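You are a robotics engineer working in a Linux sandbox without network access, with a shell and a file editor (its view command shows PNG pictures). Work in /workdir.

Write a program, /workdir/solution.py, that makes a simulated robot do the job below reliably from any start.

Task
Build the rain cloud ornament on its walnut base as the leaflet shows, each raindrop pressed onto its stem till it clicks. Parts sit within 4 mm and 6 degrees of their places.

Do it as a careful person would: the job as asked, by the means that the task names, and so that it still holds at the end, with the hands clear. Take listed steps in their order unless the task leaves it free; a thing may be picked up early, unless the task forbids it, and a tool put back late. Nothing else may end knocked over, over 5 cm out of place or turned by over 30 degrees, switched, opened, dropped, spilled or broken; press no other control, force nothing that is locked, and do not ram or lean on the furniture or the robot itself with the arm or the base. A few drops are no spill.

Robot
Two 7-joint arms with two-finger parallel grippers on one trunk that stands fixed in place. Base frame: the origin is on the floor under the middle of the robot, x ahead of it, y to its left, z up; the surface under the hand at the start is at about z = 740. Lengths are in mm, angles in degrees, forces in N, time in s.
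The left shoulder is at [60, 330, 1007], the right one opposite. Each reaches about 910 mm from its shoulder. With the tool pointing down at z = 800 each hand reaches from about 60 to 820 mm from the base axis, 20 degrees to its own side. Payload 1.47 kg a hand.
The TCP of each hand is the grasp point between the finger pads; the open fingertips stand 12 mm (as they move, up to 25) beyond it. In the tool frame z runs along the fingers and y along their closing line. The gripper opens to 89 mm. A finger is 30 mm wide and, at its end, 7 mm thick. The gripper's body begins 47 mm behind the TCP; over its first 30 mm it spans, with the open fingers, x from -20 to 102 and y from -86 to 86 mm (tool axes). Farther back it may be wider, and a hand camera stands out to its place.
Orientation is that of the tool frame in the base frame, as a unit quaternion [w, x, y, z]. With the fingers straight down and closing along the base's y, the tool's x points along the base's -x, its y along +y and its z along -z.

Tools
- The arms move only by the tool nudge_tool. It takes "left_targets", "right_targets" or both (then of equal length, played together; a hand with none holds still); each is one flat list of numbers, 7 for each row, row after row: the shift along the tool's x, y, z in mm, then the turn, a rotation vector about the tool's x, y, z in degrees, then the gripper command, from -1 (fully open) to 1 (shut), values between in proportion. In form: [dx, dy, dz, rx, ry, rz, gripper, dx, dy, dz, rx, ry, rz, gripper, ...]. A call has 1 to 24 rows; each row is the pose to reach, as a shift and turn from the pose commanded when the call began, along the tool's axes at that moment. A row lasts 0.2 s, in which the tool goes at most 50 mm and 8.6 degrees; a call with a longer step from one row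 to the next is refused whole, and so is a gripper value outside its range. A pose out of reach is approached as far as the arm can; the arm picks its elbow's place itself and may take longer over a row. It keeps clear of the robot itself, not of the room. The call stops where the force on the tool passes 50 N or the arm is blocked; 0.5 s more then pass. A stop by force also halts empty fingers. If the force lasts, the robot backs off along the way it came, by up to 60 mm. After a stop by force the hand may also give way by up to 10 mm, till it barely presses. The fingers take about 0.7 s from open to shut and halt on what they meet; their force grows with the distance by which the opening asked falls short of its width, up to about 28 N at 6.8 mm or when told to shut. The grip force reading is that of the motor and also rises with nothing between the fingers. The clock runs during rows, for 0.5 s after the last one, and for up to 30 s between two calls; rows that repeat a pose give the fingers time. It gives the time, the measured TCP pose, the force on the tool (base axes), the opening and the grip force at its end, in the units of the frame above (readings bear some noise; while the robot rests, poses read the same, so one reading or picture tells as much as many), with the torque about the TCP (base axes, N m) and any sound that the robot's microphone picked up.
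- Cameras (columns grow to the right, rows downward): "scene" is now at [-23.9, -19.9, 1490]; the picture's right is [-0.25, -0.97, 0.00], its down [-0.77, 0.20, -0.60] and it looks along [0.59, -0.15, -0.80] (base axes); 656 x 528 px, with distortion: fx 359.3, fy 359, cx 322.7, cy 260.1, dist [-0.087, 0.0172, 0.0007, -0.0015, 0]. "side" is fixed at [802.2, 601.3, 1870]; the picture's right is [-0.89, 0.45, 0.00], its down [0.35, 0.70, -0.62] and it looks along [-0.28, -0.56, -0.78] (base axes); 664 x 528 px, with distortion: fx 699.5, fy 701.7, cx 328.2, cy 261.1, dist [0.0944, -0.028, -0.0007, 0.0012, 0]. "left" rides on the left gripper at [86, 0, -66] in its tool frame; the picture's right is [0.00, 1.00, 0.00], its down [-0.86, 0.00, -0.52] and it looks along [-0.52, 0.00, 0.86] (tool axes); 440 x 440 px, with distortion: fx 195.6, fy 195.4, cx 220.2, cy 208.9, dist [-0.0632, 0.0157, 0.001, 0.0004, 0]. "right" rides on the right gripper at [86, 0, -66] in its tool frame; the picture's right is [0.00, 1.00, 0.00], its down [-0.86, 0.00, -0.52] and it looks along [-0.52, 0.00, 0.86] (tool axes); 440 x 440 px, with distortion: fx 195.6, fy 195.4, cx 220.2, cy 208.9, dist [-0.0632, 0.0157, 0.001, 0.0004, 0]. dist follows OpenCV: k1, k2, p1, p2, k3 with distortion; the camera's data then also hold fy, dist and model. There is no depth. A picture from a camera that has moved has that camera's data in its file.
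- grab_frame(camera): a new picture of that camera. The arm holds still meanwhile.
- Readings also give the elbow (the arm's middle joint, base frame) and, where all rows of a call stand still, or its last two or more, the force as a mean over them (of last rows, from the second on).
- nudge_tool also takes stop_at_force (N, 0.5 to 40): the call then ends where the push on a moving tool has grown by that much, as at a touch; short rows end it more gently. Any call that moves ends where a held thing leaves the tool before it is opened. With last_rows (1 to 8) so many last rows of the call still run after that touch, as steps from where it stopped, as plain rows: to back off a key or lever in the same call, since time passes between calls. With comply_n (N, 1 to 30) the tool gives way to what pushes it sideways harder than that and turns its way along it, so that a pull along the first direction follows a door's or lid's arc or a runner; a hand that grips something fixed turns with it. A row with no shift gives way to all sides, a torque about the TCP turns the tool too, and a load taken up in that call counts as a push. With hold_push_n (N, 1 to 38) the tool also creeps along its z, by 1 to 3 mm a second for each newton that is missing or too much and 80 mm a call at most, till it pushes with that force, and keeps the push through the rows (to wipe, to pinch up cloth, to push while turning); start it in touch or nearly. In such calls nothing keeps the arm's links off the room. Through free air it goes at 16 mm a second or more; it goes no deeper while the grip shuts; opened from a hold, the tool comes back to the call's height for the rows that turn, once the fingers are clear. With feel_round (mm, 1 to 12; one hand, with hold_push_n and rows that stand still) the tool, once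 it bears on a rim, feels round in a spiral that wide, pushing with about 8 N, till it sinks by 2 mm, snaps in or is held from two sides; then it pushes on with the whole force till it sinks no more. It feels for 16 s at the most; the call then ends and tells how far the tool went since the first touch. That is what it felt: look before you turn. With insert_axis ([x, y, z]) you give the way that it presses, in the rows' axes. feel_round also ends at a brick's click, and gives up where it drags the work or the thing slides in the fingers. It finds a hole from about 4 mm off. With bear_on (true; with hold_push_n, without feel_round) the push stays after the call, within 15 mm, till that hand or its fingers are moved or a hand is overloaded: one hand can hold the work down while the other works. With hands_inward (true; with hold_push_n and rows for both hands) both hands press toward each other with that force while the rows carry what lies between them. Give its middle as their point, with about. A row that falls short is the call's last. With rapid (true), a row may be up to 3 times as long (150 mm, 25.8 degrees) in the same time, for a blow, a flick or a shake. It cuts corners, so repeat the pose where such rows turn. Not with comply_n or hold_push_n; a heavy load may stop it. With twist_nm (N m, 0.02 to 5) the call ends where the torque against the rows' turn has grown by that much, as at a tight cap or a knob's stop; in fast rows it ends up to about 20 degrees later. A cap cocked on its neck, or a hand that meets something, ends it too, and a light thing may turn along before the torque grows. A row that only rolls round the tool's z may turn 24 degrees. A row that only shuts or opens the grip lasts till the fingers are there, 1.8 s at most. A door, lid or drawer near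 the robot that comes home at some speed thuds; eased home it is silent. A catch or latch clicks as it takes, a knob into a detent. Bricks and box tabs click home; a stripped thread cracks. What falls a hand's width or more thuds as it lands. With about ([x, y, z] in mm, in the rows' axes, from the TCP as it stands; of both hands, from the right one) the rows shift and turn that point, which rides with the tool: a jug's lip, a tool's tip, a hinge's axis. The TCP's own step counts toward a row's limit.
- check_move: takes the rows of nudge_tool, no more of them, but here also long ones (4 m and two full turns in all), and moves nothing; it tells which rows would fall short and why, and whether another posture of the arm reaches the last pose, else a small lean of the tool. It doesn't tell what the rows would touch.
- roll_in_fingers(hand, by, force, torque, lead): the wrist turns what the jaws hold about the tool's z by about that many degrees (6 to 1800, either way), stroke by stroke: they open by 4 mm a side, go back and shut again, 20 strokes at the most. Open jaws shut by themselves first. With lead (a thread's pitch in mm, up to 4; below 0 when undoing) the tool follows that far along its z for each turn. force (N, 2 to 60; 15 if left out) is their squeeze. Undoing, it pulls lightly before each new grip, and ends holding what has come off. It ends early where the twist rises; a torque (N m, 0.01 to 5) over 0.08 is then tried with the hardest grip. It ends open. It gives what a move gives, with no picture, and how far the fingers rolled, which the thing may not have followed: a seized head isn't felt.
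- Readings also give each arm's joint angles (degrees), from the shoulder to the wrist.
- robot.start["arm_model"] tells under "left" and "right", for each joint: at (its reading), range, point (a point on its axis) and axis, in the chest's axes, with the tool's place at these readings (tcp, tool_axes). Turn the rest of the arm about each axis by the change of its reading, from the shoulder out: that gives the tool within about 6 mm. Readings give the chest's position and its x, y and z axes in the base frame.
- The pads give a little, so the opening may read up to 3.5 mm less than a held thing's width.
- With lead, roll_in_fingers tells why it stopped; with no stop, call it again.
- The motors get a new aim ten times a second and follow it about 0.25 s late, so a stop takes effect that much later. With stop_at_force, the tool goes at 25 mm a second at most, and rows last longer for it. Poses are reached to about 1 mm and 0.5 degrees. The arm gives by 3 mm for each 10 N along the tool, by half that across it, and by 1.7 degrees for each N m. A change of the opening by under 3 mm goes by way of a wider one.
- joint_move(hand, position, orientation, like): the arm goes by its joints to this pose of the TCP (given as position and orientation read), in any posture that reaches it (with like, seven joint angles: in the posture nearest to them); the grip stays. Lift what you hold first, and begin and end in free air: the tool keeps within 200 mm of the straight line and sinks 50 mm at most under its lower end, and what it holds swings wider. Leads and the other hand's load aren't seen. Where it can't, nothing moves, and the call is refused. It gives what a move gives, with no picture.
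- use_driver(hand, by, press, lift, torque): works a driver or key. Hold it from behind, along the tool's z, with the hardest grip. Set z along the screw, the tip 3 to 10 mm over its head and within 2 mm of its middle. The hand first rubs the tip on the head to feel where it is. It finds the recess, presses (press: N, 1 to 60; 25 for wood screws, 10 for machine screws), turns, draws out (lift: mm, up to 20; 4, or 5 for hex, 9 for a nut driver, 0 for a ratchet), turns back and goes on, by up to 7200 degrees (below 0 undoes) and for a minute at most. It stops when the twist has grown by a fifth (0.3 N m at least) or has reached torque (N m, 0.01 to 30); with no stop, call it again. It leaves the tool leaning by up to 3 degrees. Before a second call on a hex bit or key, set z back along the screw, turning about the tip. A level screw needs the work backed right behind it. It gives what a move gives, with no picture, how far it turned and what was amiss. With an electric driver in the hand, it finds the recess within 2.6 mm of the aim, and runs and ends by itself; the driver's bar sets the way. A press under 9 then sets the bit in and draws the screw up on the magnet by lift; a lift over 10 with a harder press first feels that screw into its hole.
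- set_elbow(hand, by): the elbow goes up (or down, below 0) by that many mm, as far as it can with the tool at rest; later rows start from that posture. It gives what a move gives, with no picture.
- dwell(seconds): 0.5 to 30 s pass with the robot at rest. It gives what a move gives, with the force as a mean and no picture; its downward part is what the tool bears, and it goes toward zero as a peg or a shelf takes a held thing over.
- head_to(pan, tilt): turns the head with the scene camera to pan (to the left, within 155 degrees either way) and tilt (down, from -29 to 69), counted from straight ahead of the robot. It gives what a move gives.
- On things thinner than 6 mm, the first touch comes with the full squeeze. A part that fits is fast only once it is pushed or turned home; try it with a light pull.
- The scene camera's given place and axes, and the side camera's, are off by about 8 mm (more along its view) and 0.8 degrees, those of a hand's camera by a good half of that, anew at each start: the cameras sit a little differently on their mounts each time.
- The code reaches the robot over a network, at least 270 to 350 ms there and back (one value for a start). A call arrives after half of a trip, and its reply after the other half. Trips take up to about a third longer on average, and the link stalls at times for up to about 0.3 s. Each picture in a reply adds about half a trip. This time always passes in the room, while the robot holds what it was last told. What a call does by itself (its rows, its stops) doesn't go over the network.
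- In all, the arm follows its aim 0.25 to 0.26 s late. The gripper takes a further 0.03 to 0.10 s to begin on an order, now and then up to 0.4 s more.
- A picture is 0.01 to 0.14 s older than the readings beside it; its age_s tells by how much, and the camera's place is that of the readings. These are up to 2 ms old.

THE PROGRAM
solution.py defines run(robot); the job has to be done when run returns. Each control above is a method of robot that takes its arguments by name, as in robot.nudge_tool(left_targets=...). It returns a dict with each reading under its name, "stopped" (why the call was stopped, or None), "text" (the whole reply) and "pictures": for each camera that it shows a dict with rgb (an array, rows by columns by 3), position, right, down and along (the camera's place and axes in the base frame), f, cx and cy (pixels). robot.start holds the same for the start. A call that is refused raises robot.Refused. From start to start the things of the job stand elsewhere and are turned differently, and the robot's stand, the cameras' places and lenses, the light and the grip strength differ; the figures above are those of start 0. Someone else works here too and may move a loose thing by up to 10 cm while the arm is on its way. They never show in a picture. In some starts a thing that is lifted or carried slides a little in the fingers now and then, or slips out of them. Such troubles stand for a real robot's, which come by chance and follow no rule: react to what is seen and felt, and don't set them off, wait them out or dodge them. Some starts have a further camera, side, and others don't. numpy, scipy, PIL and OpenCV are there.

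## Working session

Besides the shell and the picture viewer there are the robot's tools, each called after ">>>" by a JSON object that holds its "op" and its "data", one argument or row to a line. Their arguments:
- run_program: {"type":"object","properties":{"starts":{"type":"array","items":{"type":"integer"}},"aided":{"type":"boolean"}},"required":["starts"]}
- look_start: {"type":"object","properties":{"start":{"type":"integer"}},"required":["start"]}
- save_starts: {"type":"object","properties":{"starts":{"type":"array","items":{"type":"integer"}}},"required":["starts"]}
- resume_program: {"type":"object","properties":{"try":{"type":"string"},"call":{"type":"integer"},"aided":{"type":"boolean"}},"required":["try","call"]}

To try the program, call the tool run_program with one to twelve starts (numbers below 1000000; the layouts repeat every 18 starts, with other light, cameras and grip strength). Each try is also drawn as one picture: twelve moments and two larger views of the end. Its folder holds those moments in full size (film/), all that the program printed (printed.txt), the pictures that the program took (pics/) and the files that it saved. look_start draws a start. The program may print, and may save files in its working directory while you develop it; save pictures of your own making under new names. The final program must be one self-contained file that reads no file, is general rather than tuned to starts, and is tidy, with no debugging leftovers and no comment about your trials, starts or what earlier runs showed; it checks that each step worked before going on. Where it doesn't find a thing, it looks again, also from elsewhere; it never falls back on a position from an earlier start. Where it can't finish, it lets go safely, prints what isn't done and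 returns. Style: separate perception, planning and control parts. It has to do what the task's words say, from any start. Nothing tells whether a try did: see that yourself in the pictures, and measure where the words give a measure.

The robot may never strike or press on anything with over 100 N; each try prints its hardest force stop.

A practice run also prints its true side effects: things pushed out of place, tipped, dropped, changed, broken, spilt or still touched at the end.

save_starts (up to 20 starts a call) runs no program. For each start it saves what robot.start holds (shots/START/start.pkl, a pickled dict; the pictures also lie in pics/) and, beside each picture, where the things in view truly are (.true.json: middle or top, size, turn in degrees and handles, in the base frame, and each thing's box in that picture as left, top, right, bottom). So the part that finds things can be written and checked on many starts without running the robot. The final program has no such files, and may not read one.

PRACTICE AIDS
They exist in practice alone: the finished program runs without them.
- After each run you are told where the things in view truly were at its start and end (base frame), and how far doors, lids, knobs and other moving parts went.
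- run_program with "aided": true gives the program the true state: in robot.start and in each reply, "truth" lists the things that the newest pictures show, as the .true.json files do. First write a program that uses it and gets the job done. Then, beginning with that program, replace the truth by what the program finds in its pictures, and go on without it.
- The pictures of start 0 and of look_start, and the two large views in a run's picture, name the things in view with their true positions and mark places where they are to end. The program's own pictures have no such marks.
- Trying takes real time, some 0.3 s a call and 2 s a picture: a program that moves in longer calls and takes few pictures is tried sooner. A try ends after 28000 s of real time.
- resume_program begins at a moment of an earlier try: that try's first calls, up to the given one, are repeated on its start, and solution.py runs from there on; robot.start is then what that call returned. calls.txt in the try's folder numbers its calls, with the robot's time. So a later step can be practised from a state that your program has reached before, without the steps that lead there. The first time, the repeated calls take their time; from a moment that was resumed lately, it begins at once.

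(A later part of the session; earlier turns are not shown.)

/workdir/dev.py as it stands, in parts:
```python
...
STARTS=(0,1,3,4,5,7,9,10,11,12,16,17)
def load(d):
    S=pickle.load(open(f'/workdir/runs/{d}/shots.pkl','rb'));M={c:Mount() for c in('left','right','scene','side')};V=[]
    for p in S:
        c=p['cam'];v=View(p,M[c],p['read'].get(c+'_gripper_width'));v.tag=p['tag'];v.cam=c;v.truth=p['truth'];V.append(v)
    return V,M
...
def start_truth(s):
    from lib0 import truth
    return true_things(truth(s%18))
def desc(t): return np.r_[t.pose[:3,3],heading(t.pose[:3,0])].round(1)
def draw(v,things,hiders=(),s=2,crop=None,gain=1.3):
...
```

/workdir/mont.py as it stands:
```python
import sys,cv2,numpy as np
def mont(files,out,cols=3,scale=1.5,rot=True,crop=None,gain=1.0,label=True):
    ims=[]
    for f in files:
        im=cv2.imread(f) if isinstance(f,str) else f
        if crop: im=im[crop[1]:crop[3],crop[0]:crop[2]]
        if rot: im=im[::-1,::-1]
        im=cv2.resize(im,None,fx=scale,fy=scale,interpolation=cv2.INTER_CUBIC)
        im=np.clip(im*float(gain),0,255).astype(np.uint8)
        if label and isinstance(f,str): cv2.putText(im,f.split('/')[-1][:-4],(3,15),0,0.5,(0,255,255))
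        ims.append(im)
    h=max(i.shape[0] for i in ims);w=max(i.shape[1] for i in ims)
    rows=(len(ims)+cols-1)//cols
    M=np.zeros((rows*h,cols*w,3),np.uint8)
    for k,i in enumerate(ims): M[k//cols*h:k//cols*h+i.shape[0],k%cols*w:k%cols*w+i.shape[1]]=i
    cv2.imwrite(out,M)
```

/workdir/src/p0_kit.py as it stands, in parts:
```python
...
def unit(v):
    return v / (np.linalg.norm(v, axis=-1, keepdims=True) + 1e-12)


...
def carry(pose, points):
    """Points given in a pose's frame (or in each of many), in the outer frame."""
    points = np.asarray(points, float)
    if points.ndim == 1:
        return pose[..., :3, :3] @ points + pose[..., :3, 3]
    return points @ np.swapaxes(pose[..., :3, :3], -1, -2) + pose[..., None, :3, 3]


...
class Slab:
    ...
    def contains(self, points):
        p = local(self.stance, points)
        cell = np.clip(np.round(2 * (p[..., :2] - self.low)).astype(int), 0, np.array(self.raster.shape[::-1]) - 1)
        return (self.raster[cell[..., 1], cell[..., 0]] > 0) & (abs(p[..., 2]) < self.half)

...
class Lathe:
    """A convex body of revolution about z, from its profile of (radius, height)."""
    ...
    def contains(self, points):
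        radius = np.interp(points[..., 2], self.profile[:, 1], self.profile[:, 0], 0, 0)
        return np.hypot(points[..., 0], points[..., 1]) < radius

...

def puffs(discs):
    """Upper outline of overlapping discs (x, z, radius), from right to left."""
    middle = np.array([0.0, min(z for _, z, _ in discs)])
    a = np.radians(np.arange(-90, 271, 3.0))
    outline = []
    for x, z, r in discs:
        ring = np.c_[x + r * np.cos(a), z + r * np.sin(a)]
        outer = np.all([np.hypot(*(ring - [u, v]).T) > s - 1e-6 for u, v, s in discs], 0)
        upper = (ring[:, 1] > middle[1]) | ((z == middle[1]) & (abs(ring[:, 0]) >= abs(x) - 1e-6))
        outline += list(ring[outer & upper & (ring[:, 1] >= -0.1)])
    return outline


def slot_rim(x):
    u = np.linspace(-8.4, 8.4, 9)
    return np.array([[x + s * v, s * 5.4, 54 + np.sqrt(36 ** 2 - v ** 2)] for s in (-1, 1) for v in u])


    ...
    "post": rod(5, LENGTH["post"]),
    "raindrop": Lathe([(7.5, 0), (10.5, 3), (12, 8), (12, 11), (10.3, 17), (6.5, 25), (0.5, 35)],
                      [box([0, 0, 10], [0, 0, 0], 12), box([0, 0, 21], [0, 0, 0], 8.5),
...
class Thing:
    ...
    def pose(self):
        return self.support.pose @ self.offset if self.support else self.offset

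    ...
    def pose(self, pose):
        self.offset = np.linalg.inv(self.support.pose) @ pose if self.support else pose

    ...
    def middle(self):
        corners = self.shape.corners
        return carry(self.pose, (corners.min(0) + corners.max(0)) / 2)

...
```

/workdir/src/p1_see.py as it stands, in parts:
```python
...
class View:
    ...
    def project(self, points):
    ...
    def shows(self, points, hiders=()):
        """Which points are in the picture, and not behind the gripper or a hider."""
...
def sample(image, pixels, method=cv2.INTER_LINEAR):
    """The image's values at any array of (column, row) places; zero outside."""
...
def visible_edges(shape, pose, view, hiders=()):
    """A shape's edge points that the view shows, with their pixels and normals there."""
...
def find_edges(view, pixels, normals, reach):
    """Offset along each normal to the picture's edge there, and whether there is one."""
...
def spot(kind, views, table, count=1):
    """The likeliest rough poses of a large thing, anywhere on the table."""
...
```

```bash
cd /workdir && cat ex_head.py && cat solution.py | tail -n 150
```

```text
import numpy as np, pickle, time
from scipy.spatial.transform import Rotation as Rot
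def quatR(q): return Rot.from_quat([q[1],q[2],q[3],q[0]]).as_matrix()
def Rz(a): return Rot.from_euler('z',a,degrees=True).as_matrix()
def Ry(a): return Rot.from_euler('y',a,degrees=True).as_matrix()
def tool(yaw,tilt=0): return Rz(yaw)@Ry(-tilt)@np.diag([1.,-1,-1])
class Kin:
    def __init__(s,m,chest):
        s.at=np.array(m['at']);s.rng=np.array(m['range']);s.pt=np.array(m['point'])+chest
        s.ax=np.array(m['axis']);s.ax/=np.linalg.norm(s.ax,axis=1)[:,None];s.tcp=np.array(m['tcp'])+chest;s.R=np.array(m['tool_axes']).T
    def fk(s,q):
        R=np.eye(3);t=np.zeros(3);P=[];A=[]
        Rs=Rot.from_rotvec(s.ax*np.radians(q-s.at)[:,None]).as_matrix()
        for i in range(7):
            P.append(R@s.pt[i]+t);A.append(R@s.ax[i]);t=t+R@(s.pt[i]-Rs[i]@s.pt[i]);R=R@Rs[i]
        return R@s.tcp+t,R@s.R,np.array(P),np.array(A)
    def ik(s,p,R):
        best=None
        for j7 in (0,-110,110):
            q=np.array([0,0,0,90,0,90,j7],float)
            for it in range(80):
                p0,R0,P,A=s.fk(q)
                e=np.r_[(p-p0)/300,Rot.from_matrix(R@R0.T).as_rotvec(),-0.03*np.radians(q[2])]
                J=np.r_[np.cross(A,p0-P).T/300,A.T,[[0,0,0.03,0,0,0,0]]]
                d=np.degrees(np.linalg.solve(J.T@J+1e-3*np.eye(7),J.T@e));d*=min(1,20/np.abs(d).max())
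                q=np.clip(q+d,s.rng[:,0]+2,s.rng[:,1]-2)
            c=np.linalg.norm(e)
            if best is None or c<best[0]-1e-4: best=(c,q)
        return best[1]
class A:
    def __init__(s,robot):
        s.r=robot; s.last=robot.start; s.g={'left':-1,'right':-1}; s.shots=[]
        if 'arm_model' in robot.start: s.kin={h:Kin(robot.start['arm_model'][h],np.array(robot.start['chest position'])) for h in s.g}
        s.cmd={h:s.pose(h) for h in s.g}
    def pose(s,h): return np.array(s.last[h+'_position']),quatR(s.last[h+'_orientation'])
    def rep(s,h,tag):
        p0,R0=s.pose(h);p,R=s.cmd[h];L=s.last
        extra={k:v for k,v in L.items() if not k.startswith(('left_','right_','chest','head','time','text','pictures','truth','stopped')) and 'joints allow' not in k}
        print(h[0],tag,np.round(p,1),'err',np.round(p0-p,2),np.round(Rot.from_matrix(R0@R.T).as_rotvec(degrees=True),2),'F',L[h+'_contact_force'],'w',L[h+'_gripper_width'],L[h+'_grip_force'],np.round(L[h+'_joint angles']).astype(int),L['time_s'],L['stopped'] or '',extra or '')
    def jm(s,h,p,R):
        p=np.array(p,float);q=s.kin[h].ik(p,R);x,y,z,w=Rot.from_matrix(R).as_quat()
        try: s.last=s.r.joint_move(hand=h,position=p.tolist(),orientation=[w,x,y,z],like=q.tolist())
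        except s.r.Refused as e: print('REFUSED',e,q);return
        s.cmd[h]=(p,R);s.rep(h,'jm '+str(q.round()))
    def go(s,h,p=None,R=None,g=None,v=40,hold=1,**kw):
        if g is not None: s.g[h]=g
        p=s.cmd[h][0] if p is None else np.array(p,float); R=s.cmd[h][1] if R is None else R
        for it in range(6):
            p0,R0=s.cmd[h]
            d=R0.T@(p-p0); rv=Rot.from_matrix(R0.T@R).as_rotvec(degrees=True)
            n=int(max(np.linalg.norm(d)/v,np.linalg.norm(rv)/8))+1
            rows=[]
            for i in range(1,min(n+hold,24)+1): f=min(i/n,1); rows+=list(d*f)+list(rv*f)+[s.g[h]]
            s.last=s.r.nudge_tool(**{h+'_targets':[float(x) for x in rows]},**kw)
            s.cmd[h]=(p0+R0@d*f,R0@Rot.from_rotvec(rv*f,degrees=True).as_matrix())
            if n<=24 or s.last['stopped']: break
        s.rep(h,'go')
        if s.last['stopped'] or 'hold_push_n' in kw or np.linalg.norm(s.pose(h)[0]-s.cmd[h][0])>8: s.cmd[h]=s.pose(h)
    def shot(s,c,tag=''):
        r=s.r.grab_frame(camera=c);p=dict(r['pictures'][c]);p['tag']=tag;p['cam']=c;p['truth']=r.get('truth')
        p['read']={k:v for k,v in s.last.items() if k not in('pictures','text','truth')};p['cmd']=dict(s.cmd)
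        s.shots.append(p);return r
    def save(s): pickle.dump(s.shots,open('shots.pkl','wb'))
    def look(s,h,X,yaw,tilt,dist,off=8,tag=''):
        R=tool(yaw,tilt);a=np.radians(31.2-off);d=R@np.array([-np.sin(a),0,np.cos(a)])
        s.go(h,np.array(X)-d*dist-R@np.array([86,0,-66]),R,hold=2);return s.shot(h,tag)
    def bias(s,h):
        p=s.shots[-1];Rc=np.array([[0,-.85602,-.51695],[1,0,0],[0,-.51695,.85602]]);R=np.array([p['right'],p['down'],p['along']]).T@Rc.T
        s.b=p['position']-R@np.array([86.4,0,-66.3])-s.pose(h)[0];print('bias',s.b.round(2))
    def fine(s,h,P,R,tp,n=3,**kw):
        tp=np.array(tp,float);s.go(h,np.array(P)-R@tp,R,hold=2,**kw)
        for i in range(n):
            p0,R0=s.pose(h);e=np.array(P)-(p0+s.b+R0@tp);print('   fine',e.round(2))
            if np.linalg.norm(e[:2])<0.15 or i==n-1: break
            s.go(h,s.cmd[h][0]+e,hold=1)
    def dz(s,h,dz,**kw): s.go(h,s.cmd[h][0]+[0,0,dz],**kw)
    def tr(s,name): print('   T',[(t['centre'],t['yaw'],t['tilt'],t['foot_top_z']) for t in s.r.grab_frame(camera='side')['truth'] if t['name']==name])
import numpy as np, pickle, time
from scipy.spatial.transform import Rotation as Rot
def quatR(q): return Rot.from_quat([q[1],q[2],q[3],q[0]]).as_matrix()
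def Rz(a): return Rot.from_euler('z',a,degrees=True).as_matrix()
def Ry(a): return Rot.from_euler('y',a,degrees=True).as_matrix()
def tool(yaw,tilt=0): return Rz(yaw)@Ry(-tilt)@np.diag([1.,-1,-1])
class Kin:
    def __init__(s,m,chest):
        s.at=np.array(m['at']);s.rng=np.array(m['range']);s.pt=np.array(m['point'])+chest
        s.ax=np.array(m['axis']);s.ax/=np.linalg.norm(s.ax,axis=1)[:,None];s.tcp=np.array(m['tcp'])+chest;s.R=np.array(m['tool_axes']).T
    def fk(s,q):
        R=np.eye(3);t=np.zeros(3);P=[];A=[]
        Rs=Rot.from_rotvec(s.ax*np.radians(q-s.at)[:,None]).as_matrix()
        for i in range(7):
            P.append(R@s.pt[i]+t);A.append(R@s.ax[i]);t=t+R@(s.pt[i]-Rs[i]@s.pt[i]);R=R@Rs[i]
        return R@s.tcp+t,R@s.R,np.array(P),np.array(A)
    def ik(s,p,R):
        best=None
        for j7 in (0,-110,110):
            q=np.array([0,0,0,90,0,90,j7],float)
            for it in range(80):
                p0,R0,P,A=s.fk(q)
                e=np.r_[(p-p0)/300,Rot.from_matrix(R@R0.T).as_rotvec(),-0.03*np.radians(q[2])]
                J=np.r_[np.cross(A,p0-P).T/300,A.T,[[0,0,0.03,0,0,0,0]]]
                d=np.degrees(np.linalg.solve(J.T@J+1e-3*np.eye(7),J.T@e));d*=min(1,20/np.abs(d).max())
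                q=np.clip(q+d,s.rng[:,0]+2,s.rng[:,1]-2)
            c=np.linalg.norm(e)
            if best is None or c<best[0]-1e-4: best=(c,q)
        return best[1]
class A:
    def __init__(s,robot):
        s.r=robot; s.last=robot.start; s.g={'left':-1,'right':-1}; s.shots=[]
        if 'arm_model' in robot.start: s.kin={h:Kin(robot.start['arm_model'][h],np.array(robot.start['chest position'])) for h in s.g}
        s.cmd={h:s.pose(h) for h in s.g}
    def pose(s,h): return np.array(s.last[h+'_position']),quatR(s.last[h+'_orientation'])
    def rep(s,h,tag):
        p0,R0=s.pose(h);p,R=s.cmd[h];L=s.last
        extra={k:v for k,v in L.items() if not k.startswith(('left_','right_','chest','head','time','text','pictures','truth','stopped')) and 'joints allow' not in k}
        print(h[0],tag,np.round(p,1),'err',np.round(p0-p,2),np.round(Rot.from_matrix(R0@R.T).as_rotvec(degrees=True),2),'F',L[h+'_contact_force'],'w',L[h+'_gripper_width'],L[h+'_grip_force'],np.round(L[h+'_joint angles']).astype(int),L['time_s'],L['stopped'] or '',extra or '')
    def jm(s,h,p,R):
        p=np.array(p,float);q=s.kin[h].ik(p,R);x,y,z,w=Rot.from_matrix(R).as_quat()
        try: s.last=s.r.joint_move(hand=h,position=p.tolist(),orientation=[w,x,y,z],like=q.tolist())
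        except s.r.Refused as e: print('REFUSED',e,q);return
        s.cmd[h]=(p,R);s.rep(h,'jm '+str(q.round()))
    def go(s,h,p=None,R=None,g=None,v=40,hold=1,**kw):
        if g is not None: s.g[h]=g
        p=s.cmd[h][0] if p is None else np.array(p,float); R=s.cmd[h][1] if R is None else R
        for it in range(6):
            p0,R0=s.cmd[h]
            d=R0.T@(p-p0); rv=Rot.from_matrix(R0.T@R).as_rotvec(degrees=True)
            n=int(max(np.linalg.norm(d)/v,np.linalg.norm(rv)/8))+1
            rows=[]
            for i in range(1,min(n+hold,24)+1): f=min(i/n,1); rows+=list(d*f)+list(rv*f)+[s.g[h]]
            s.last=s.r.nudge_tool(**{h+'_targets':[float(x) for x in rows]},**kw)
            s.cmd[h]=(p0+R0@d*f,R0@Rot.from_rotvec(rv*f,degrees=True).as_matrix())
            if n<=24 or s.last['stopped']: break
        s.rep(h,'go')
        if s.last['stopped'] or 'hold_push_n' in kw or np.linalg.norm(s.pose(h)[0]-s.cmd[h][0])>8: s.cmd[h]=s.pose(h)
    def shot(s,c,tag=''):
        r=s.r.grab_frame(camera=c);p=dict(r['pictures'][c]);p['tag']=tag;p['cam']=c;p['truth']=r.get('truth')
        p['read']={k:v for k,v in s.last.items() if k not in('pictures','text','truth')};p['cmd']=dict(s.cmd)
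        s.shots.append(p);return r
    def save(s): pickle.dump(s.shots,open('shots.pkl','wb'))
    def look(s,h,X,yaw,tilt,dist,off=8,tag=''):
        R=tool(yaw,tilt);a=np.radians(31.2-off);d=R@np.array([-np.sin(a),0,np.cos(a)])
        s.go(h,np.array(X)-d*dist-R@np.array([86,0,-66]),R,hold=2);return s.shot(h,tag)
    def bias(s,h):
        p=s.shots[-1];Rc=np.array([[0,-.85602,-.51695],[1,0,0],[0,-.51695,.85602]]);R=np.array([p['right'],p['down'],p['along']]).T@Rc.T
        s.b=p['position']-R@np.array([86.4,0,-66.3])-s.pose(h)[0];print('bias',s.b.round(2))
    def fine(s,h,P,R,tp,n=3,**kw):
        tp=np.array(tp,float);s.go(h,np.array(P)-R@tp,R,hold=2,**kw)
        for i in range(n):
            p0,R0=s.pose(h);e=np.array(P)-(p0+s.b+R0@tp);print('   fine',e.round(2))
            if np.linalg.norm(e[:2])<0.15 or i==n-1: break
            s.go(h,s.cmd[h][0]+e,hold=1)
    def dz(s,h,dz,**kw): s.go(h,s.cmd[h][0]+[0,0,dz],**kw)
    def tr(s,name): print('   T',[(t['centre'],t['yaw'],t['tilt'],t['foot_top_z']) for t in s.r.grab_frame(camera='side')['truth'] if t['name']==name])
class B(A):
    b=np.zeros(3);quiet=True
    def rep(s,h,tag):
        L=s.last
        extra={k:v for k,v in L.items() if not k.startswith(('left_','right_','chest','head','time','text','pictures','truth','stop')) and 'joints allow' not in k}
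        if s.quiet and not L['stopped'] and not extra: return
        print('  ',L[h+'_position'],'F',L.get(h+'_mean force',L[h+'_contact_force']),'w',L[h+'_gripper_width'],L['time_s'],(L['stopped'] or '')[11:90],extra or '')
    def go(s,h,p=None,R=None,**kw):
        if p is None and R is None: p,R=s.pose(h)
        if R is None: R=s.R
        s.R=R;s.cmd[h]=s.pose(h);A.go(s,h,p,R,**kw)
    def dz(s,h,dz,**kw): p,R=s.pose(h);s.go(h,p+[0,0,dz],R,**kw)
    def fine(s,h,P,R,tp,n=4,**kw):
        for i in range(n):
            s.go(h,np.array(P)-R@tp-s.b,R,hold=1,**kw)
            p0,R=s.pose(h);e=np.array(P)-(p0+s.b+R@tp)
            if np.linalg.norm(e[:2])<0.3: break
        print('   fine',i,e.round(2))
    def tr(s,name,near): print('   T',[(t['centre'],t['yaw'],t['tilt'],t['foot_top_z']) for t in s.r.grab_frame(camera='right')['truth'] if t['name']==name and np.linalg.norm(np.array(t['centre'][:2])-near[:2])<25])
class Log:
    def __init__(s,r): s._r=r;s.start=r.start;s.Refused=r.Refused;s.log=[];s.tag=''
    def __getattr__(s,n):
        def f(**k):
            r=getattr(s._r,n)(**k);s.log.append((n,s.tag,{a:b for a,b in r.items() if a not in('pictures','text')}));return r
        return f
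def run(robot):
    robot=Log(robot);a=B(robot);Z=np.array([0,0,1.]);G=lambda w:1-2*w/89
    def T(name): return [t for t in robot.log[-1][2]['truth'] if t['name']==name]
    def az(h,p): return np.degrees(np.arctan2(p[1]-(330 if h=='left' else -330),p[0]-60))
    def view(h,X,rel,tilt,dist,tag):
        R=tool(az(h,X)+rel,tilt);al=np.radians(23);d=R@np.array([-np.sin(al),0,np.cos(al)])
        a.jm(h,np.array(X)-d*dist-R@np.array([86,0,-66]),R);a.shot(h,tag)
    try:
        a.jm('left',[200,680,1100],tool(60));a.jm('right',[200,-680,1100],tool(-60))
        a.last=robot.head_to(pan=-15,tilt=48);a.shot('scene','scene');a.shot('side','side')
        P=np.mean([t['centre'] for t in T('brass post')],0)-[22,0,0];P[2]=770
        a.jm('left',[450,150,1100],tool(-20,15));a.shot('left','survey')
        for rel,tilt in ((0,25),(90,0),(-90,0),(-160,-5)): view('left',P,rel,tilt,300,'rack')
        a.jm('left',[200,680,1100],tool(60));h='right'
        a.jm(h,[500,-450,1100],tool(-10,15));a.shot(h,'survey')
        a.jm(h,[450,-130,1100],tool(10,15));a.shot(h,'survey')
        Bc=np.array(T('walnut base')[0]['centre'])
        for rel,tilt in ((160,-5),(80,0),(0,25),(-100,0)): view(h,Bc,rel,tilt,315,'base')
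        a.shot('side','side')
        C=np.array(T('white cloud')[0]['centre']);view(h,C,0,25,230,'cloud');view(h,C,-160,-25,270,'cloud')
        S=np.array(T('sun')[0]['centre']);view(h,S+[0,45,0],-160,-15,230,'holder');view(h,S+[0,45,0],0,10,230,'holder')
        a.bias(h)
        def carry(name,foot,gz,tp,R,w,lift,side):
            robot.tag=name+' approach';foot=np.array(foot,float);tip=np.array([0,0,tp])+R.T@[0,0,-gz];p=foot-R@tip
            a.jm(h,np.r_[p[:2],1010],R);a.go(h,p+45*Z,R,g=G(w));a.shot(h,'pre '+name)
            if min(np.linalg.norm(np.array(t['centre'][:2])-foot[:2]) for t in T(name))<3:
                a.fine(h,foot,R,tip,n=1);robot.tag=name+' held';a.go(h,g=1);a.shot(h,'grip '+name)
                ok=True
                for q,v in ((p+30*Z,10),(p+lift*Z,40),(p+lift*Z+side,40),(p+lift*Z,40),(p+30*Z,40)):
                    a.go(h,q,R,v=v)
                    if a.last['stopped'] or a.last['right_gripper_width']<3: ok=False;robot.dwell(seconds=2);break
                a.shot(h,'held '+name)
                if ok: a.go(h,p,R,v=4,stop_at_force=5)
                else: a.shot('scene','lost '+name)
                robot.tag=name+' free';a.go(h,g=G(w))
            a.dz(h,1010-a.pose(h)[0][2])
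        a.dz(h,70)
        carry('short stem',P+[-22,-40,-25],48,10,tool(175,-20),24,70,np.array([-120,0,0]))
        a.shot('side','side');n=0
        al=robot.log[-1][2]['truth']
        for t in T('raindrop'):
            c=np.array(t['centre']);b=[u for u in al if u['name']=='walnut base'][0];l=Rz(-b['yaw'])@(c-b['centre'])
            if c[0]<P[0]-95 and -380<c[1]<130 and (abs(l[0])>185 or abs(l[1])>93) and n<2:
                n+=1;carry('raindrop',[c[0],c[1],740],10,17,tool(90),40,130,np.array([-80,-100,0]))
        carry('sun',[S[0],S[1],746],62,10,tool(-90),35,130,np.array([-100,0,0]))
    finally:
        a.save();pickle.dump(robot.log,open('log.pkl','wb'))
```

```bash
cd /workdir && cat > t2.py <<'E'
from dev import *
s=int(sys.argv[1])
V,M=load(f'007_start{s}');T=start_truth(s);cal=pickle.load(open('cal.pkl','rb'))[s]
for c in M: M[c].error=cal[c]
print([(i,v.cam[0],v.tag) for i,v in enumerate(V)])
ims=[draw(V[i],T,T,s=1) for i in eval(sys.argv[2])]
mont(ims,'pics/a.png',cols=4,scale=1,rot=False)
E
python t2.py 5 "[2,3,4,5,6,7,8,9,10,11,12,14,15,16,17,18]"
```

```text
[(0, 's', 'scene'), (1, 's', 'side'), (2, 'l', 'survey'), (3, 'l', 'rack'), (4, 'l', 'rack'), (5, 'l', 'rack'), (6, 'l', 'rack'), (7, 'r', 'survey'), (8, 'r', 'survey'), (9, 'r', 'base'), (10, 'r', 'base'), (11, 'r', 'base'), (12, 'r', 'base'), (13, 's', 'side'), (14, 'r', 'cloud'), (15, 'r', 'cloud'), (16, 'r', 'holder'), (17, 'r', 'holder'), (18, 'r', 'pre short stem'), (19, 'r', 'grip short stem'), (20, 'r', 'held short stem'), (21, 's', 'side'), (22, 'r', 'pre raindrop'), (23, 'r', 'grip raindrop'), (24, 'r', 'held raindrop'), (25, 'r', 'pre raindrop'), (26, 'r', 'grip raindrop'), (27, 'r', 'held raindrop'), (28, 'r', 'pre sun'), (29, 'r', 'grip sun'), (30, 'r', 'held sun')]
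```

View /workdir/pics/a.png

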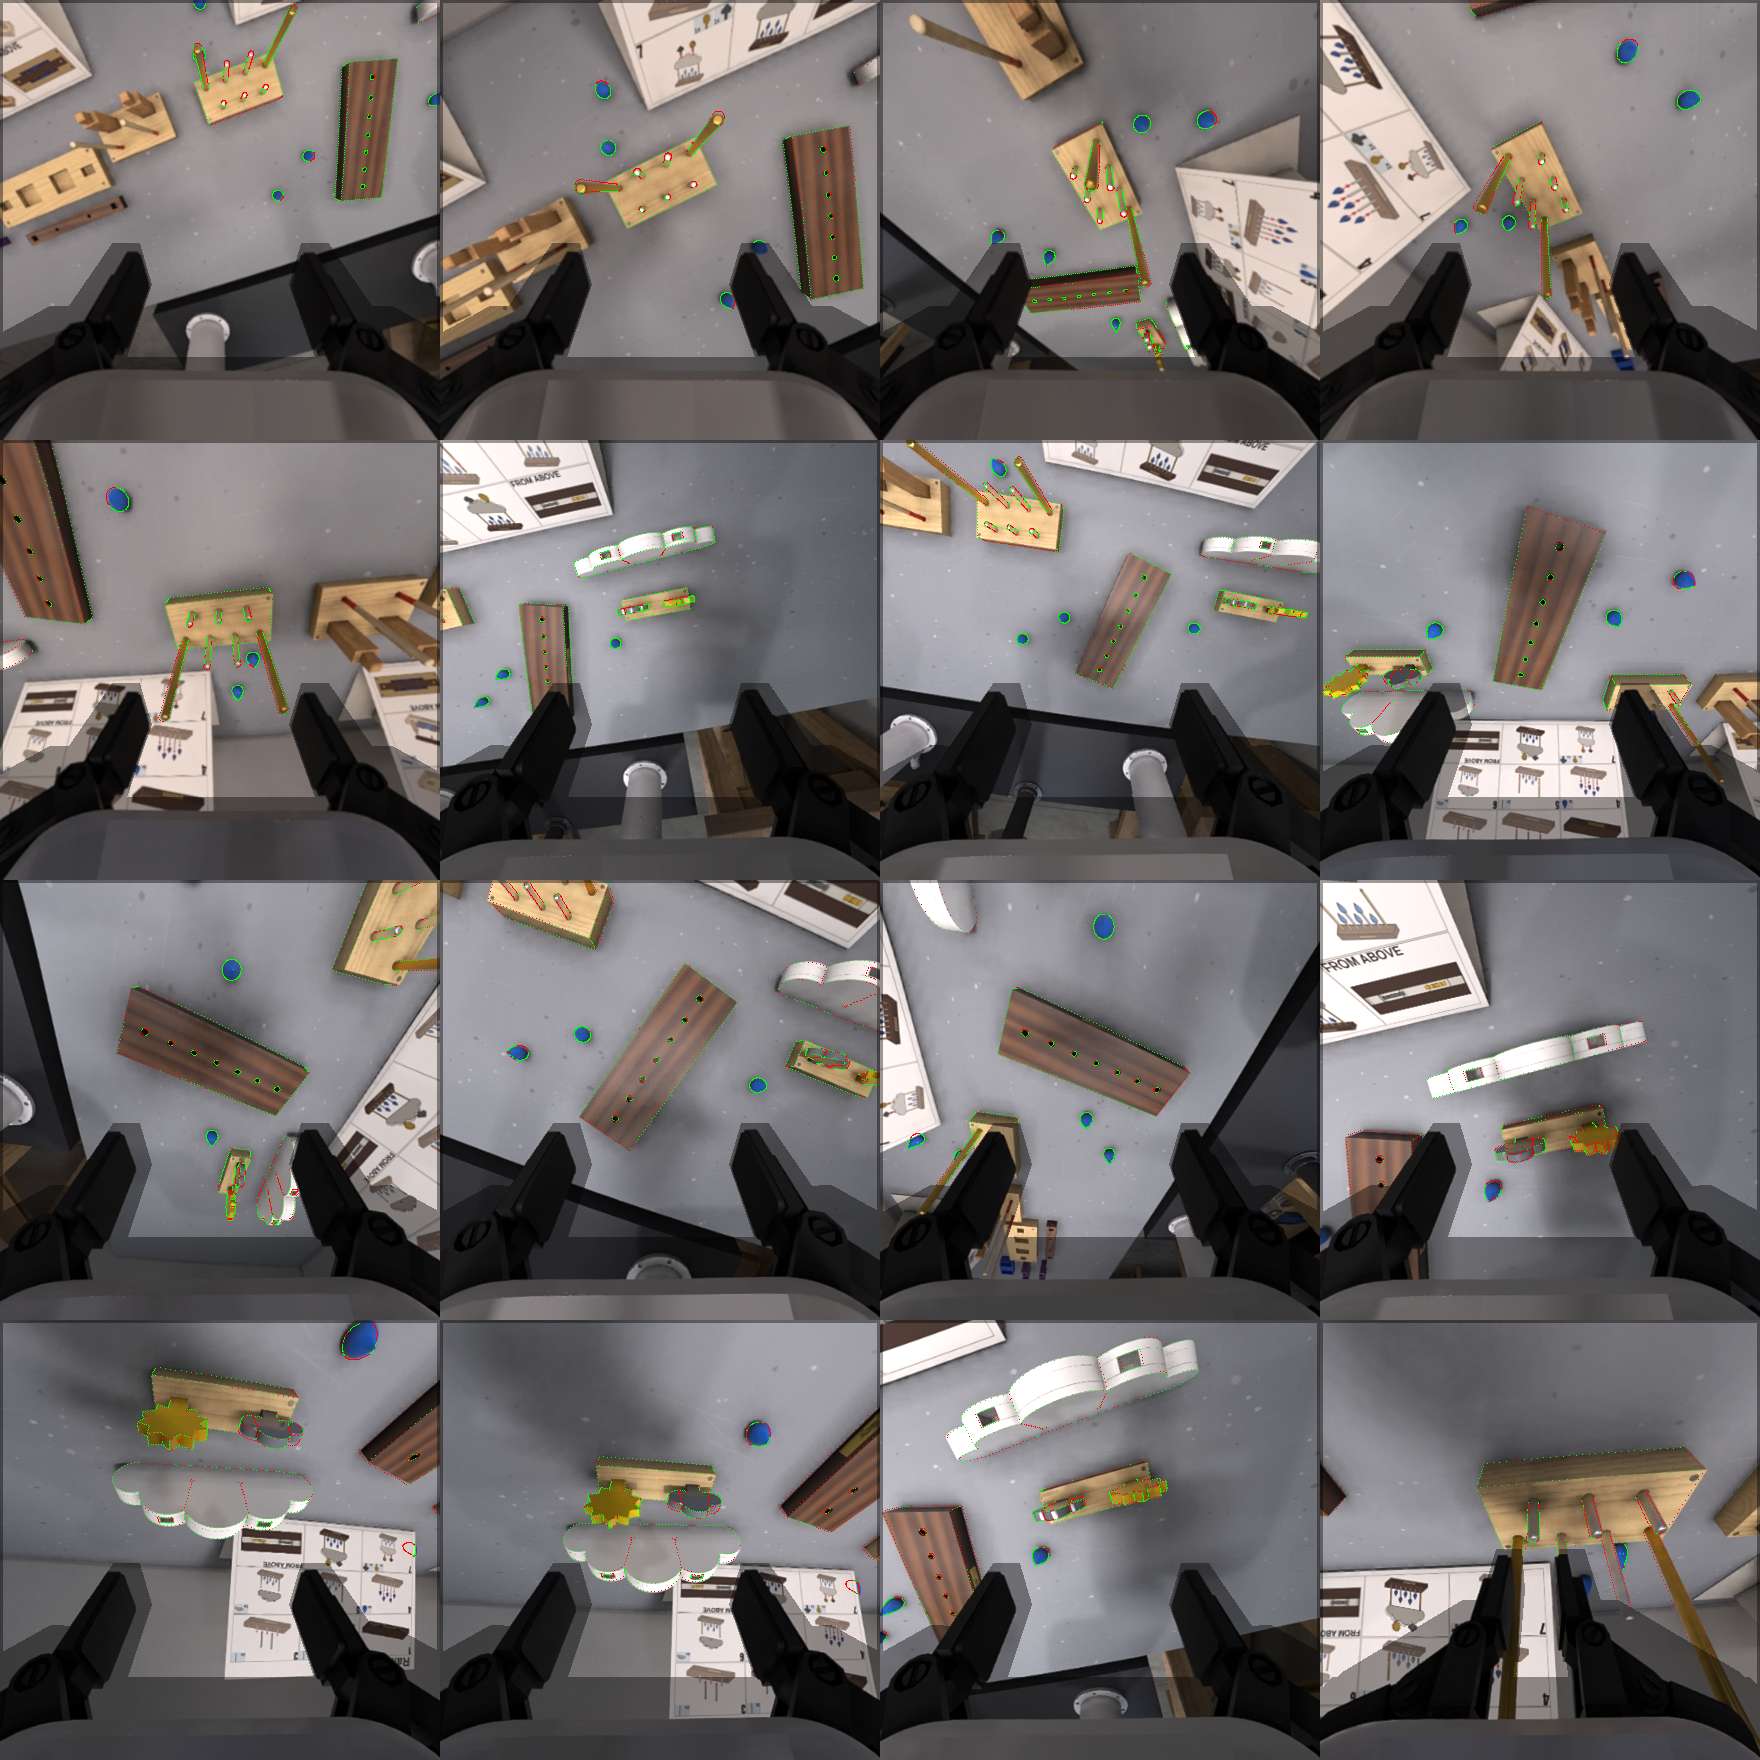

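View /workdir/start0/pics/000_scene.png

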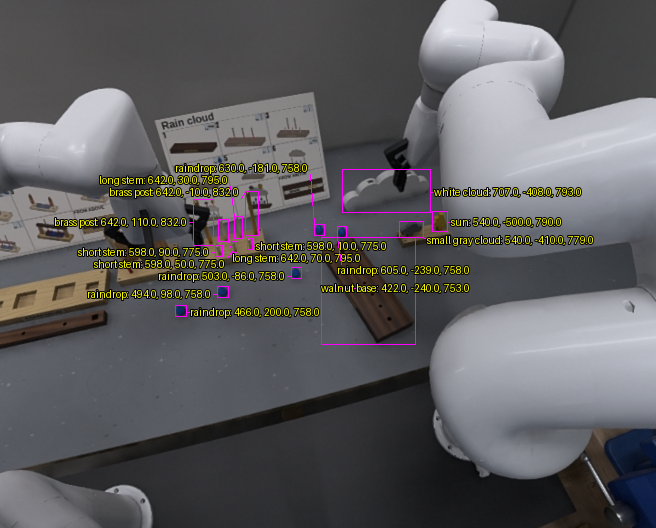

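```bash
cd /workdir && python - <<'E'
import re
s=open('src/p0_kit.py').read()
a=s.index('def puffs');b=s.index('def slot_rim')
s=s[:a]+'''def puffs(discs):
    """Upper outline of a row of overlapping discs (x, z, radius), from right to left."""
    outline = []
    for i, (x, z, r) in enumerate(discs):
        a = np.radians(np.arange(-90 if i == 0 else 0, 271 if i == len(discs) - 1 else 181, 3.0))
        ring = np.c_[x + r * np.cos(a), z + r * np.sin(a)]
        outer = np.all([np.hypot(*(ring - [u, v]).T) > s - 1e-6 for u, v, s in discs], 0)
        outline += list(ring[outer & (ring[:, 1] > -0.1)])
    return outline


'''+s[b:]
open('src/p0_kit.py','w').write(s)
E
cat > t3.py <<'E'
from dev import *
from scipy.optimize import least_squares
cal=pickle.load(open('cal.pkl','rb'))
data=[]
for s in (0,1,4,5,7,9):
    V,M=load(f'007_start{s}');T=start_truth(s)
    M['right'].error=cal[s]['right']
    for t in T:
        if t.kind!='raindrop': continue
        vs=[v for v in V if v.cam=='right' and v.tag in('base','cloud','holder') and v.shows(t.middle[None],[h for h in T if h is not t])[0] and np.linalg.norm(v.eye-t.middle)<380]
        if len(vs)>=3:
            fit([t],vs,(5,5,0,0,0,0),T);data.append((t,vs,T))
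print(len(data))
def prof(p):
    zc,r,top,rt=p
    a=np.radians(np.arange(-90,91,10));P=[(r*np.cos(x),zc+r*np.sin(x)) for x in a if zc+r*np.sin(x)>0 and x<0.5]
    return [(np.sqrt(max(r*r-zc*zc,1)),0)]+P+[(rt,top)]
# edge points back-projected to the meridian plane
pts=[]
for t,vs,T in data:
    for v in vs:
        P,px,n=visible_edges(t.shape,t.pose,v,[h for h in T if h is not t]);o,f=find_edges(v,px,n,2.)
        c=v.project(t.middle);sg=np.sign(((px-c)*n).sum(1));mm=np.linalg.norm(v.eye-t.middle)/195*np.dot(unit(t.middle-v.eye),v.pose[:3,2])
        pts+=list(np.c_[P[:,2],o*sg*mm][f])
pts=np.array(pts)
for z in range(0,36,2):
    m=(pts[:,0]>=z)&(pts[:,0]<z+2);print(z,m.sum(),np.median(pts[m,1]).round(2) if m.any() else '',end=' | ')
V,M=load('007_start10');M['right'].error=cal[10]['right'];ims=[]
for i,v in enumerate(V):
    if 'raindrop' in v.tag and v.cam=='right':
        for t in v.truth:
            if t['name']=='raindrop' and np.linalg.norm(v.eye-t['centre'])<(300 if t['tilt']>50 else 190):
                c=v.project(np.array(t['centre'],float));ims.append(cv2.getRectSubPix(np.uint8(v.rgb[...,::-1]),(70,70),tuple(map(float,c))));print(i,v.tag,t)
mont(ims,'pics/a.png',cols=4,scale=4,rot=False,gain=1.6)
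E
python t3.py
```

```text
12
0 64 -0.02 | 2 1249 -0.18 | 4 118 0.04 | 6 138 -0.04 | 8 1098 -0.11 | 10 1108 -0.12 | 12 149 -0.1 | 14 147 -0.07 | 16 666 -0.25 | 18 124 -0.13 | 20 124 -0.15 | 22 117 -0.24 | 24 306 -0.33 | 26 108 -0.2 | 28 96 -0.12 | 30 112 -0.04 | 32 104 -0.06 | 34 91 -0.21 | 22 pre raindrop {'name': 'raindrop', 'centre': [548.0, -125.0, 758.0], 'size': [24.0, 24.0, 35.0], 'yaw': -175.0, 'tilt': 0, 'foot_top_z': [740.0, 775.0]}
22 pre raindrop {'name': 'raindrop', 'centre': [548.0, 18.0, 758.0], 'size': [24.0, 24.0, 35.0], 'yaw': 106.0, 'tilt': 0, 'foot_top_z': [740.0, 775.0]}
23 grip raindrop {'name': 'raindrop', 'centre': [548.0, -125.0, 758.0], 'size': [24.0, 24.0, 35.0], 'yaw': -175.0, 'tilt': 0, 'foot_top_z': [740.0, 775.0]}
23 grip raindrop {'name': 'raindrop', 'centre': [548.0, 18.0, 758.0], 'size': [24.0, 24.0, 35.0], 'yaw': 106.0, 'tilt': 0, 'foot_top_z': [740.0, 775.0]}
24 held raindrop {'name': 'raindrop', 'centre': [542.0, -37.0, 750.0], 'size': [24.0, 24.0, 35.0], 'yaw': 161.0, 'tilt': 106, 'foot_top_z': [730.0, 769.0]}
26 pre raindrop {'name': 'raindrop', 'centre': [542.0, -37.0, 750.0], 'size': [24.0, 24.0, 35.0], 'yaw': 161.0, 'tilt': 106, 'foot_top_z': [730.0, 769.0]}
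26 pre raindrop {'name': 'raindrop', 'centre': [548.0, 18.0, 758.0], 'size': [24.0, 24.0, 35.0], 'yaw': 106.0, 'tilt': 0, 'foot_top_z': [740.0, 775.0]}
27 grip raindrop {'name': 'raindrop', 'centre': [542.0, -37.0, 750.0], 'size': [24.0, 24.0, 35.0], 'yaw': 161.0, 'tilt': 106, 'foot_top_z': [730.0, 769.0]}
27 grip raindrop {'name': 'raindrop', 'centre': [548.0, 18.0, 758.0], 'size': [24.0, 24.0, 35.0], 'yaw': 106.0, 'tilt': 0, 'foot_top_z': [740.0, 775.0]}
28 held raindrop {'name': 'raindrop', 'centre': [542.0, -37.0, 750.0], 'size': [24.0, 24.0, 35.0], 'yaw': 161.0, 'tilt': 106, 'foot_top_z': [730.0, 769.0]}
28 held raindrop {'name': 'raindrop', 'centre': [547.0, 16.0, 786.0], 'size': [24.0, 24.0, 35.0], 'yaw': 106.0, 'tilt': 0, 'foot_top_z': [768.0, 803.0]}
```

View /workdir/pics/a.png

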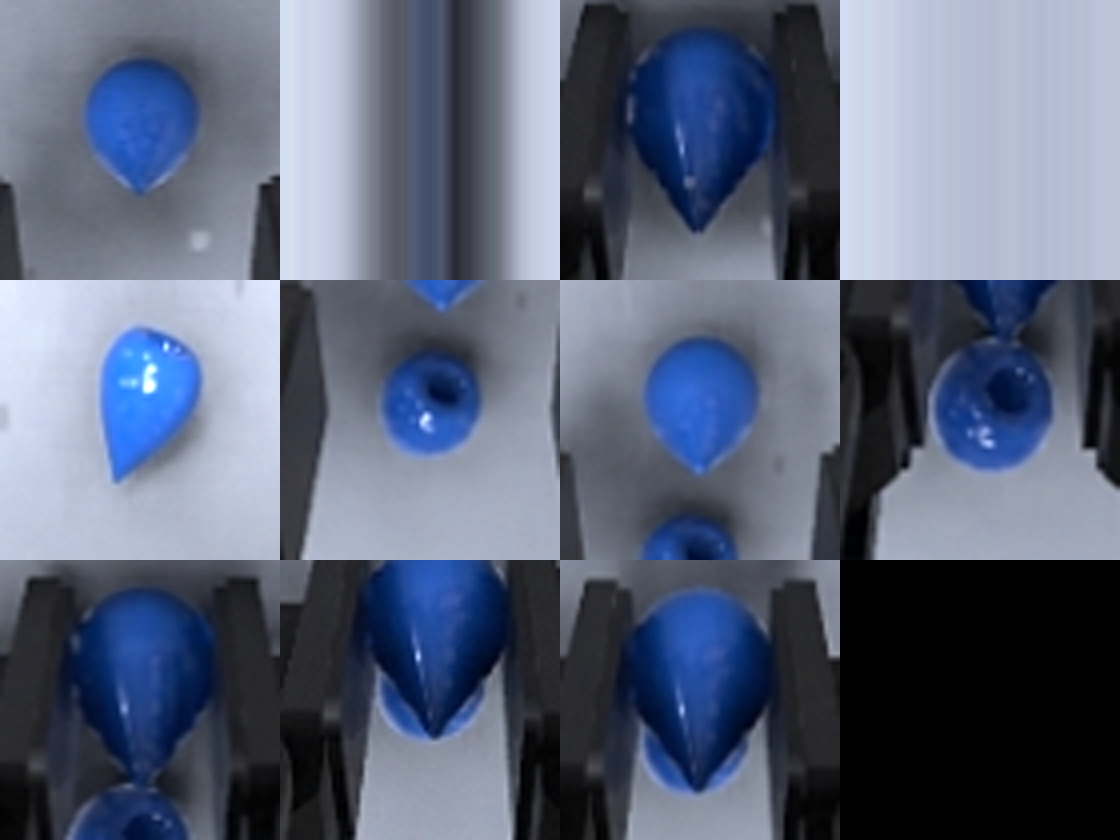

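```bash
cd /workdir && python - <<'E'
s=open('src/p0_kit.py').read()
s=s.replace("Lathe([(7.5, 0), (10.5, 3), (12, 8), (12, 11), (10.3, 17), (6.5, 25), (0.5, 35)],","Lathe([(7.4, 0), (10.2, 3), (11.5, 6), (12, 9.5), (11.5, 13), (10.1, 17), (6.3, 25), (0.4, 35)],")
open('src/p0_kit.py','w').write(s)
E
cat > t4.py <<'E'
from dev import *
cal=pickle.load(open('cal.pkl','rb'));D={}
for s in STARTS:
    V,M=load(f'007_start{s}');T=start_truth(s)
    M['right'].error=cal[s]['right']
    for v in V:
        if v.cam!='right' or v.tag not in('survey','base','cloud','holder'): continue
        for t in T:
            c=t.shape.corners;P=np.random.uniform(c.min(0),c.max(0),(300,3));P=P[t.shape.contains(P)];m=(c.min(0)+c.max(0))/2
            P=P[P[:,2]>(30 if t.kind in('sun','gray cloud','post','short stem','long stem') else 0)]
            P=carry(t.pose,m+(P-m)*[.6,.6,.9]);P=P[v.shows(P,[h for h in T if h is not t])]
            if len(P): D.setdefault(t.kind,[]).append(sample(v.colours,v.project(P)))
        P=np.random.uniform([220,-900,740],[700,120,740],(500,3));P=P[v.shows(P,T)];D.setdefault('table',[]).append(sample(v.colours,v.project(P)))
for k in D:
    d=np.vstack(D[k]);print(f'{k:12s}',*[np.percentile(d[:,i],[2,15,50,85,98]) for i in range(3)],np.percentile(-d[:,2]/np.maximum(d[:,1],.01),[5,50,95]))
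ims=[]
for s in STARTS:
    V,M=load(f'007_start{s}');T=start_truth(s)
    for c in M: M[c].error=cal[s][c]
    sv=[v for v in V if v.tag in('survey','scene')]
    L=spot('leaflet',sv,740,2);print(s,[desc(l) for l in L]);ims.append(draw(V[0],L,s=1)[40:330,0:560])
mont(ims,'pics/a.png',cols=3,scale=1,rot=False)
E
python t4.py
```

```text
base         [-0.95 -0.65 -0.39 -0.17 -0.04] [0.15 0.19 0.26 0.32 0.36] [-0.32 -0.25 -0.17 -0.12 -0.08] [0.54 0.69 0.88]
post         [-0.59 -0.5  -0.37 -0.24 -0.13] [0.18 0.24 0.28 0.34 0.38] [-1.05 -0.9  -0.77 -0.62 -0.41] [2.08 2.69 3.28]
short stem   [-0.15 -0.02  0.09  0.17  0.4 ] [0.06 0.11 0.16 0.18 0.19] [-0.36 -0.34 -0.28 -0.17 -0.08] [1.39 1.76 2.01]
white cloud  [-0.27 -0.02  0.13  0.49  0.69] [0.01 0.02 0.03 0.04 0.06] [-0.07 -0.06 -0.04 -0.02 -0.  ] [0.4  1.34 2.08]
gray cloud   [-0.87 -0.63 -0.27  0.02  0.39] [-0.03 -0.01  0.03  0.09  0.15] [-0.25 -0.12 -0.03  0.03  0.06] [-4.84  0.93  1.73]
sun          [-0.51 -0.32 -0.12  0.19  0.35] [0.17 0.21 0.24 0.26 0.28] [-1.95 -1.59 -1.15 -0.75 -0.44] [2.94 4.81 7.2 ]
raindrop     [-0.96 -0.68 -0.49 -0.35 -0.23] [-0.9  -0.8  -0.67 -0.52 -0.34] [0.44 0.55 0.59 0.63 0.65] [-64.13 -59.46 -50.31]
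rack         [0.12 0.22 0.29 0.37 0.43] [0.15 0.16 0.17 0.18 0.18] [-0.36 -0.35 -0.33 -0.31 -0.3 ] [1.83 1.96 2.1 ]
holder       [-0.63 -0.22  0.06  0.2   0.28] [0.15 0.17 0.18 0.19 0.21] [-0.44 -0.37 -0.35 -0.33 -0.26] [1.77 1.94 2.14]
table        [-0.53 -0.22 -0.03  0.16  0.3 ] [-0.02 -0.01 -0.    0.01  0.04] [-0.04 -0.01  0.    0.01  0.02] [-1.53 -0.21  1.08]
long stem    [-0.35 -0.14  0.04  0.12  0.21] [0.02 0.08 0.15 0.18 0.19] [-0.37 -0.34 -0.25 -0.1  -0.02] [0.99 1.7  2.05]
0 [array([742., -32., 740., -84.]), array([762., 512., 740., -88.])]
1 [array([794., 468., 740., -88.]), array([762., -64., 740., -96.])]
3 [array([750., -16., 740., -92.]), array([766., 492., 740., -88.])]
4 [array([ 766., -112.,  740.,  -88.]), array([774., 544., 740., -92.])]
5 [array([ 738., -196.,  740.,  -92.]), array([810., 524., 740., -88.])]
7 [array([802., 536., 740., -88.]), array([ 778., -152.,  740.,  -84.])]
9 [array([762., 528., 740., -88.]), array([ 766., -116.,  740.,  -88.])]
10 [array([ 862., -184.,  740.,  -88.]), array([862., 468., 740., -88.])]
11 [array([818., -76., 740., -92.]), array([826., 512., 740., -92.])]
12 [array([854., 492., 740., -88.]), array([ 862., -100.,  740.,  -88.])]
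16 [array([ 774., -148.,  740.,  -88.]), array([766., 524., 740., -88.])]
17 [array([750., -24., 740., -88.]), array([770., 544., 740., -88.])]
```

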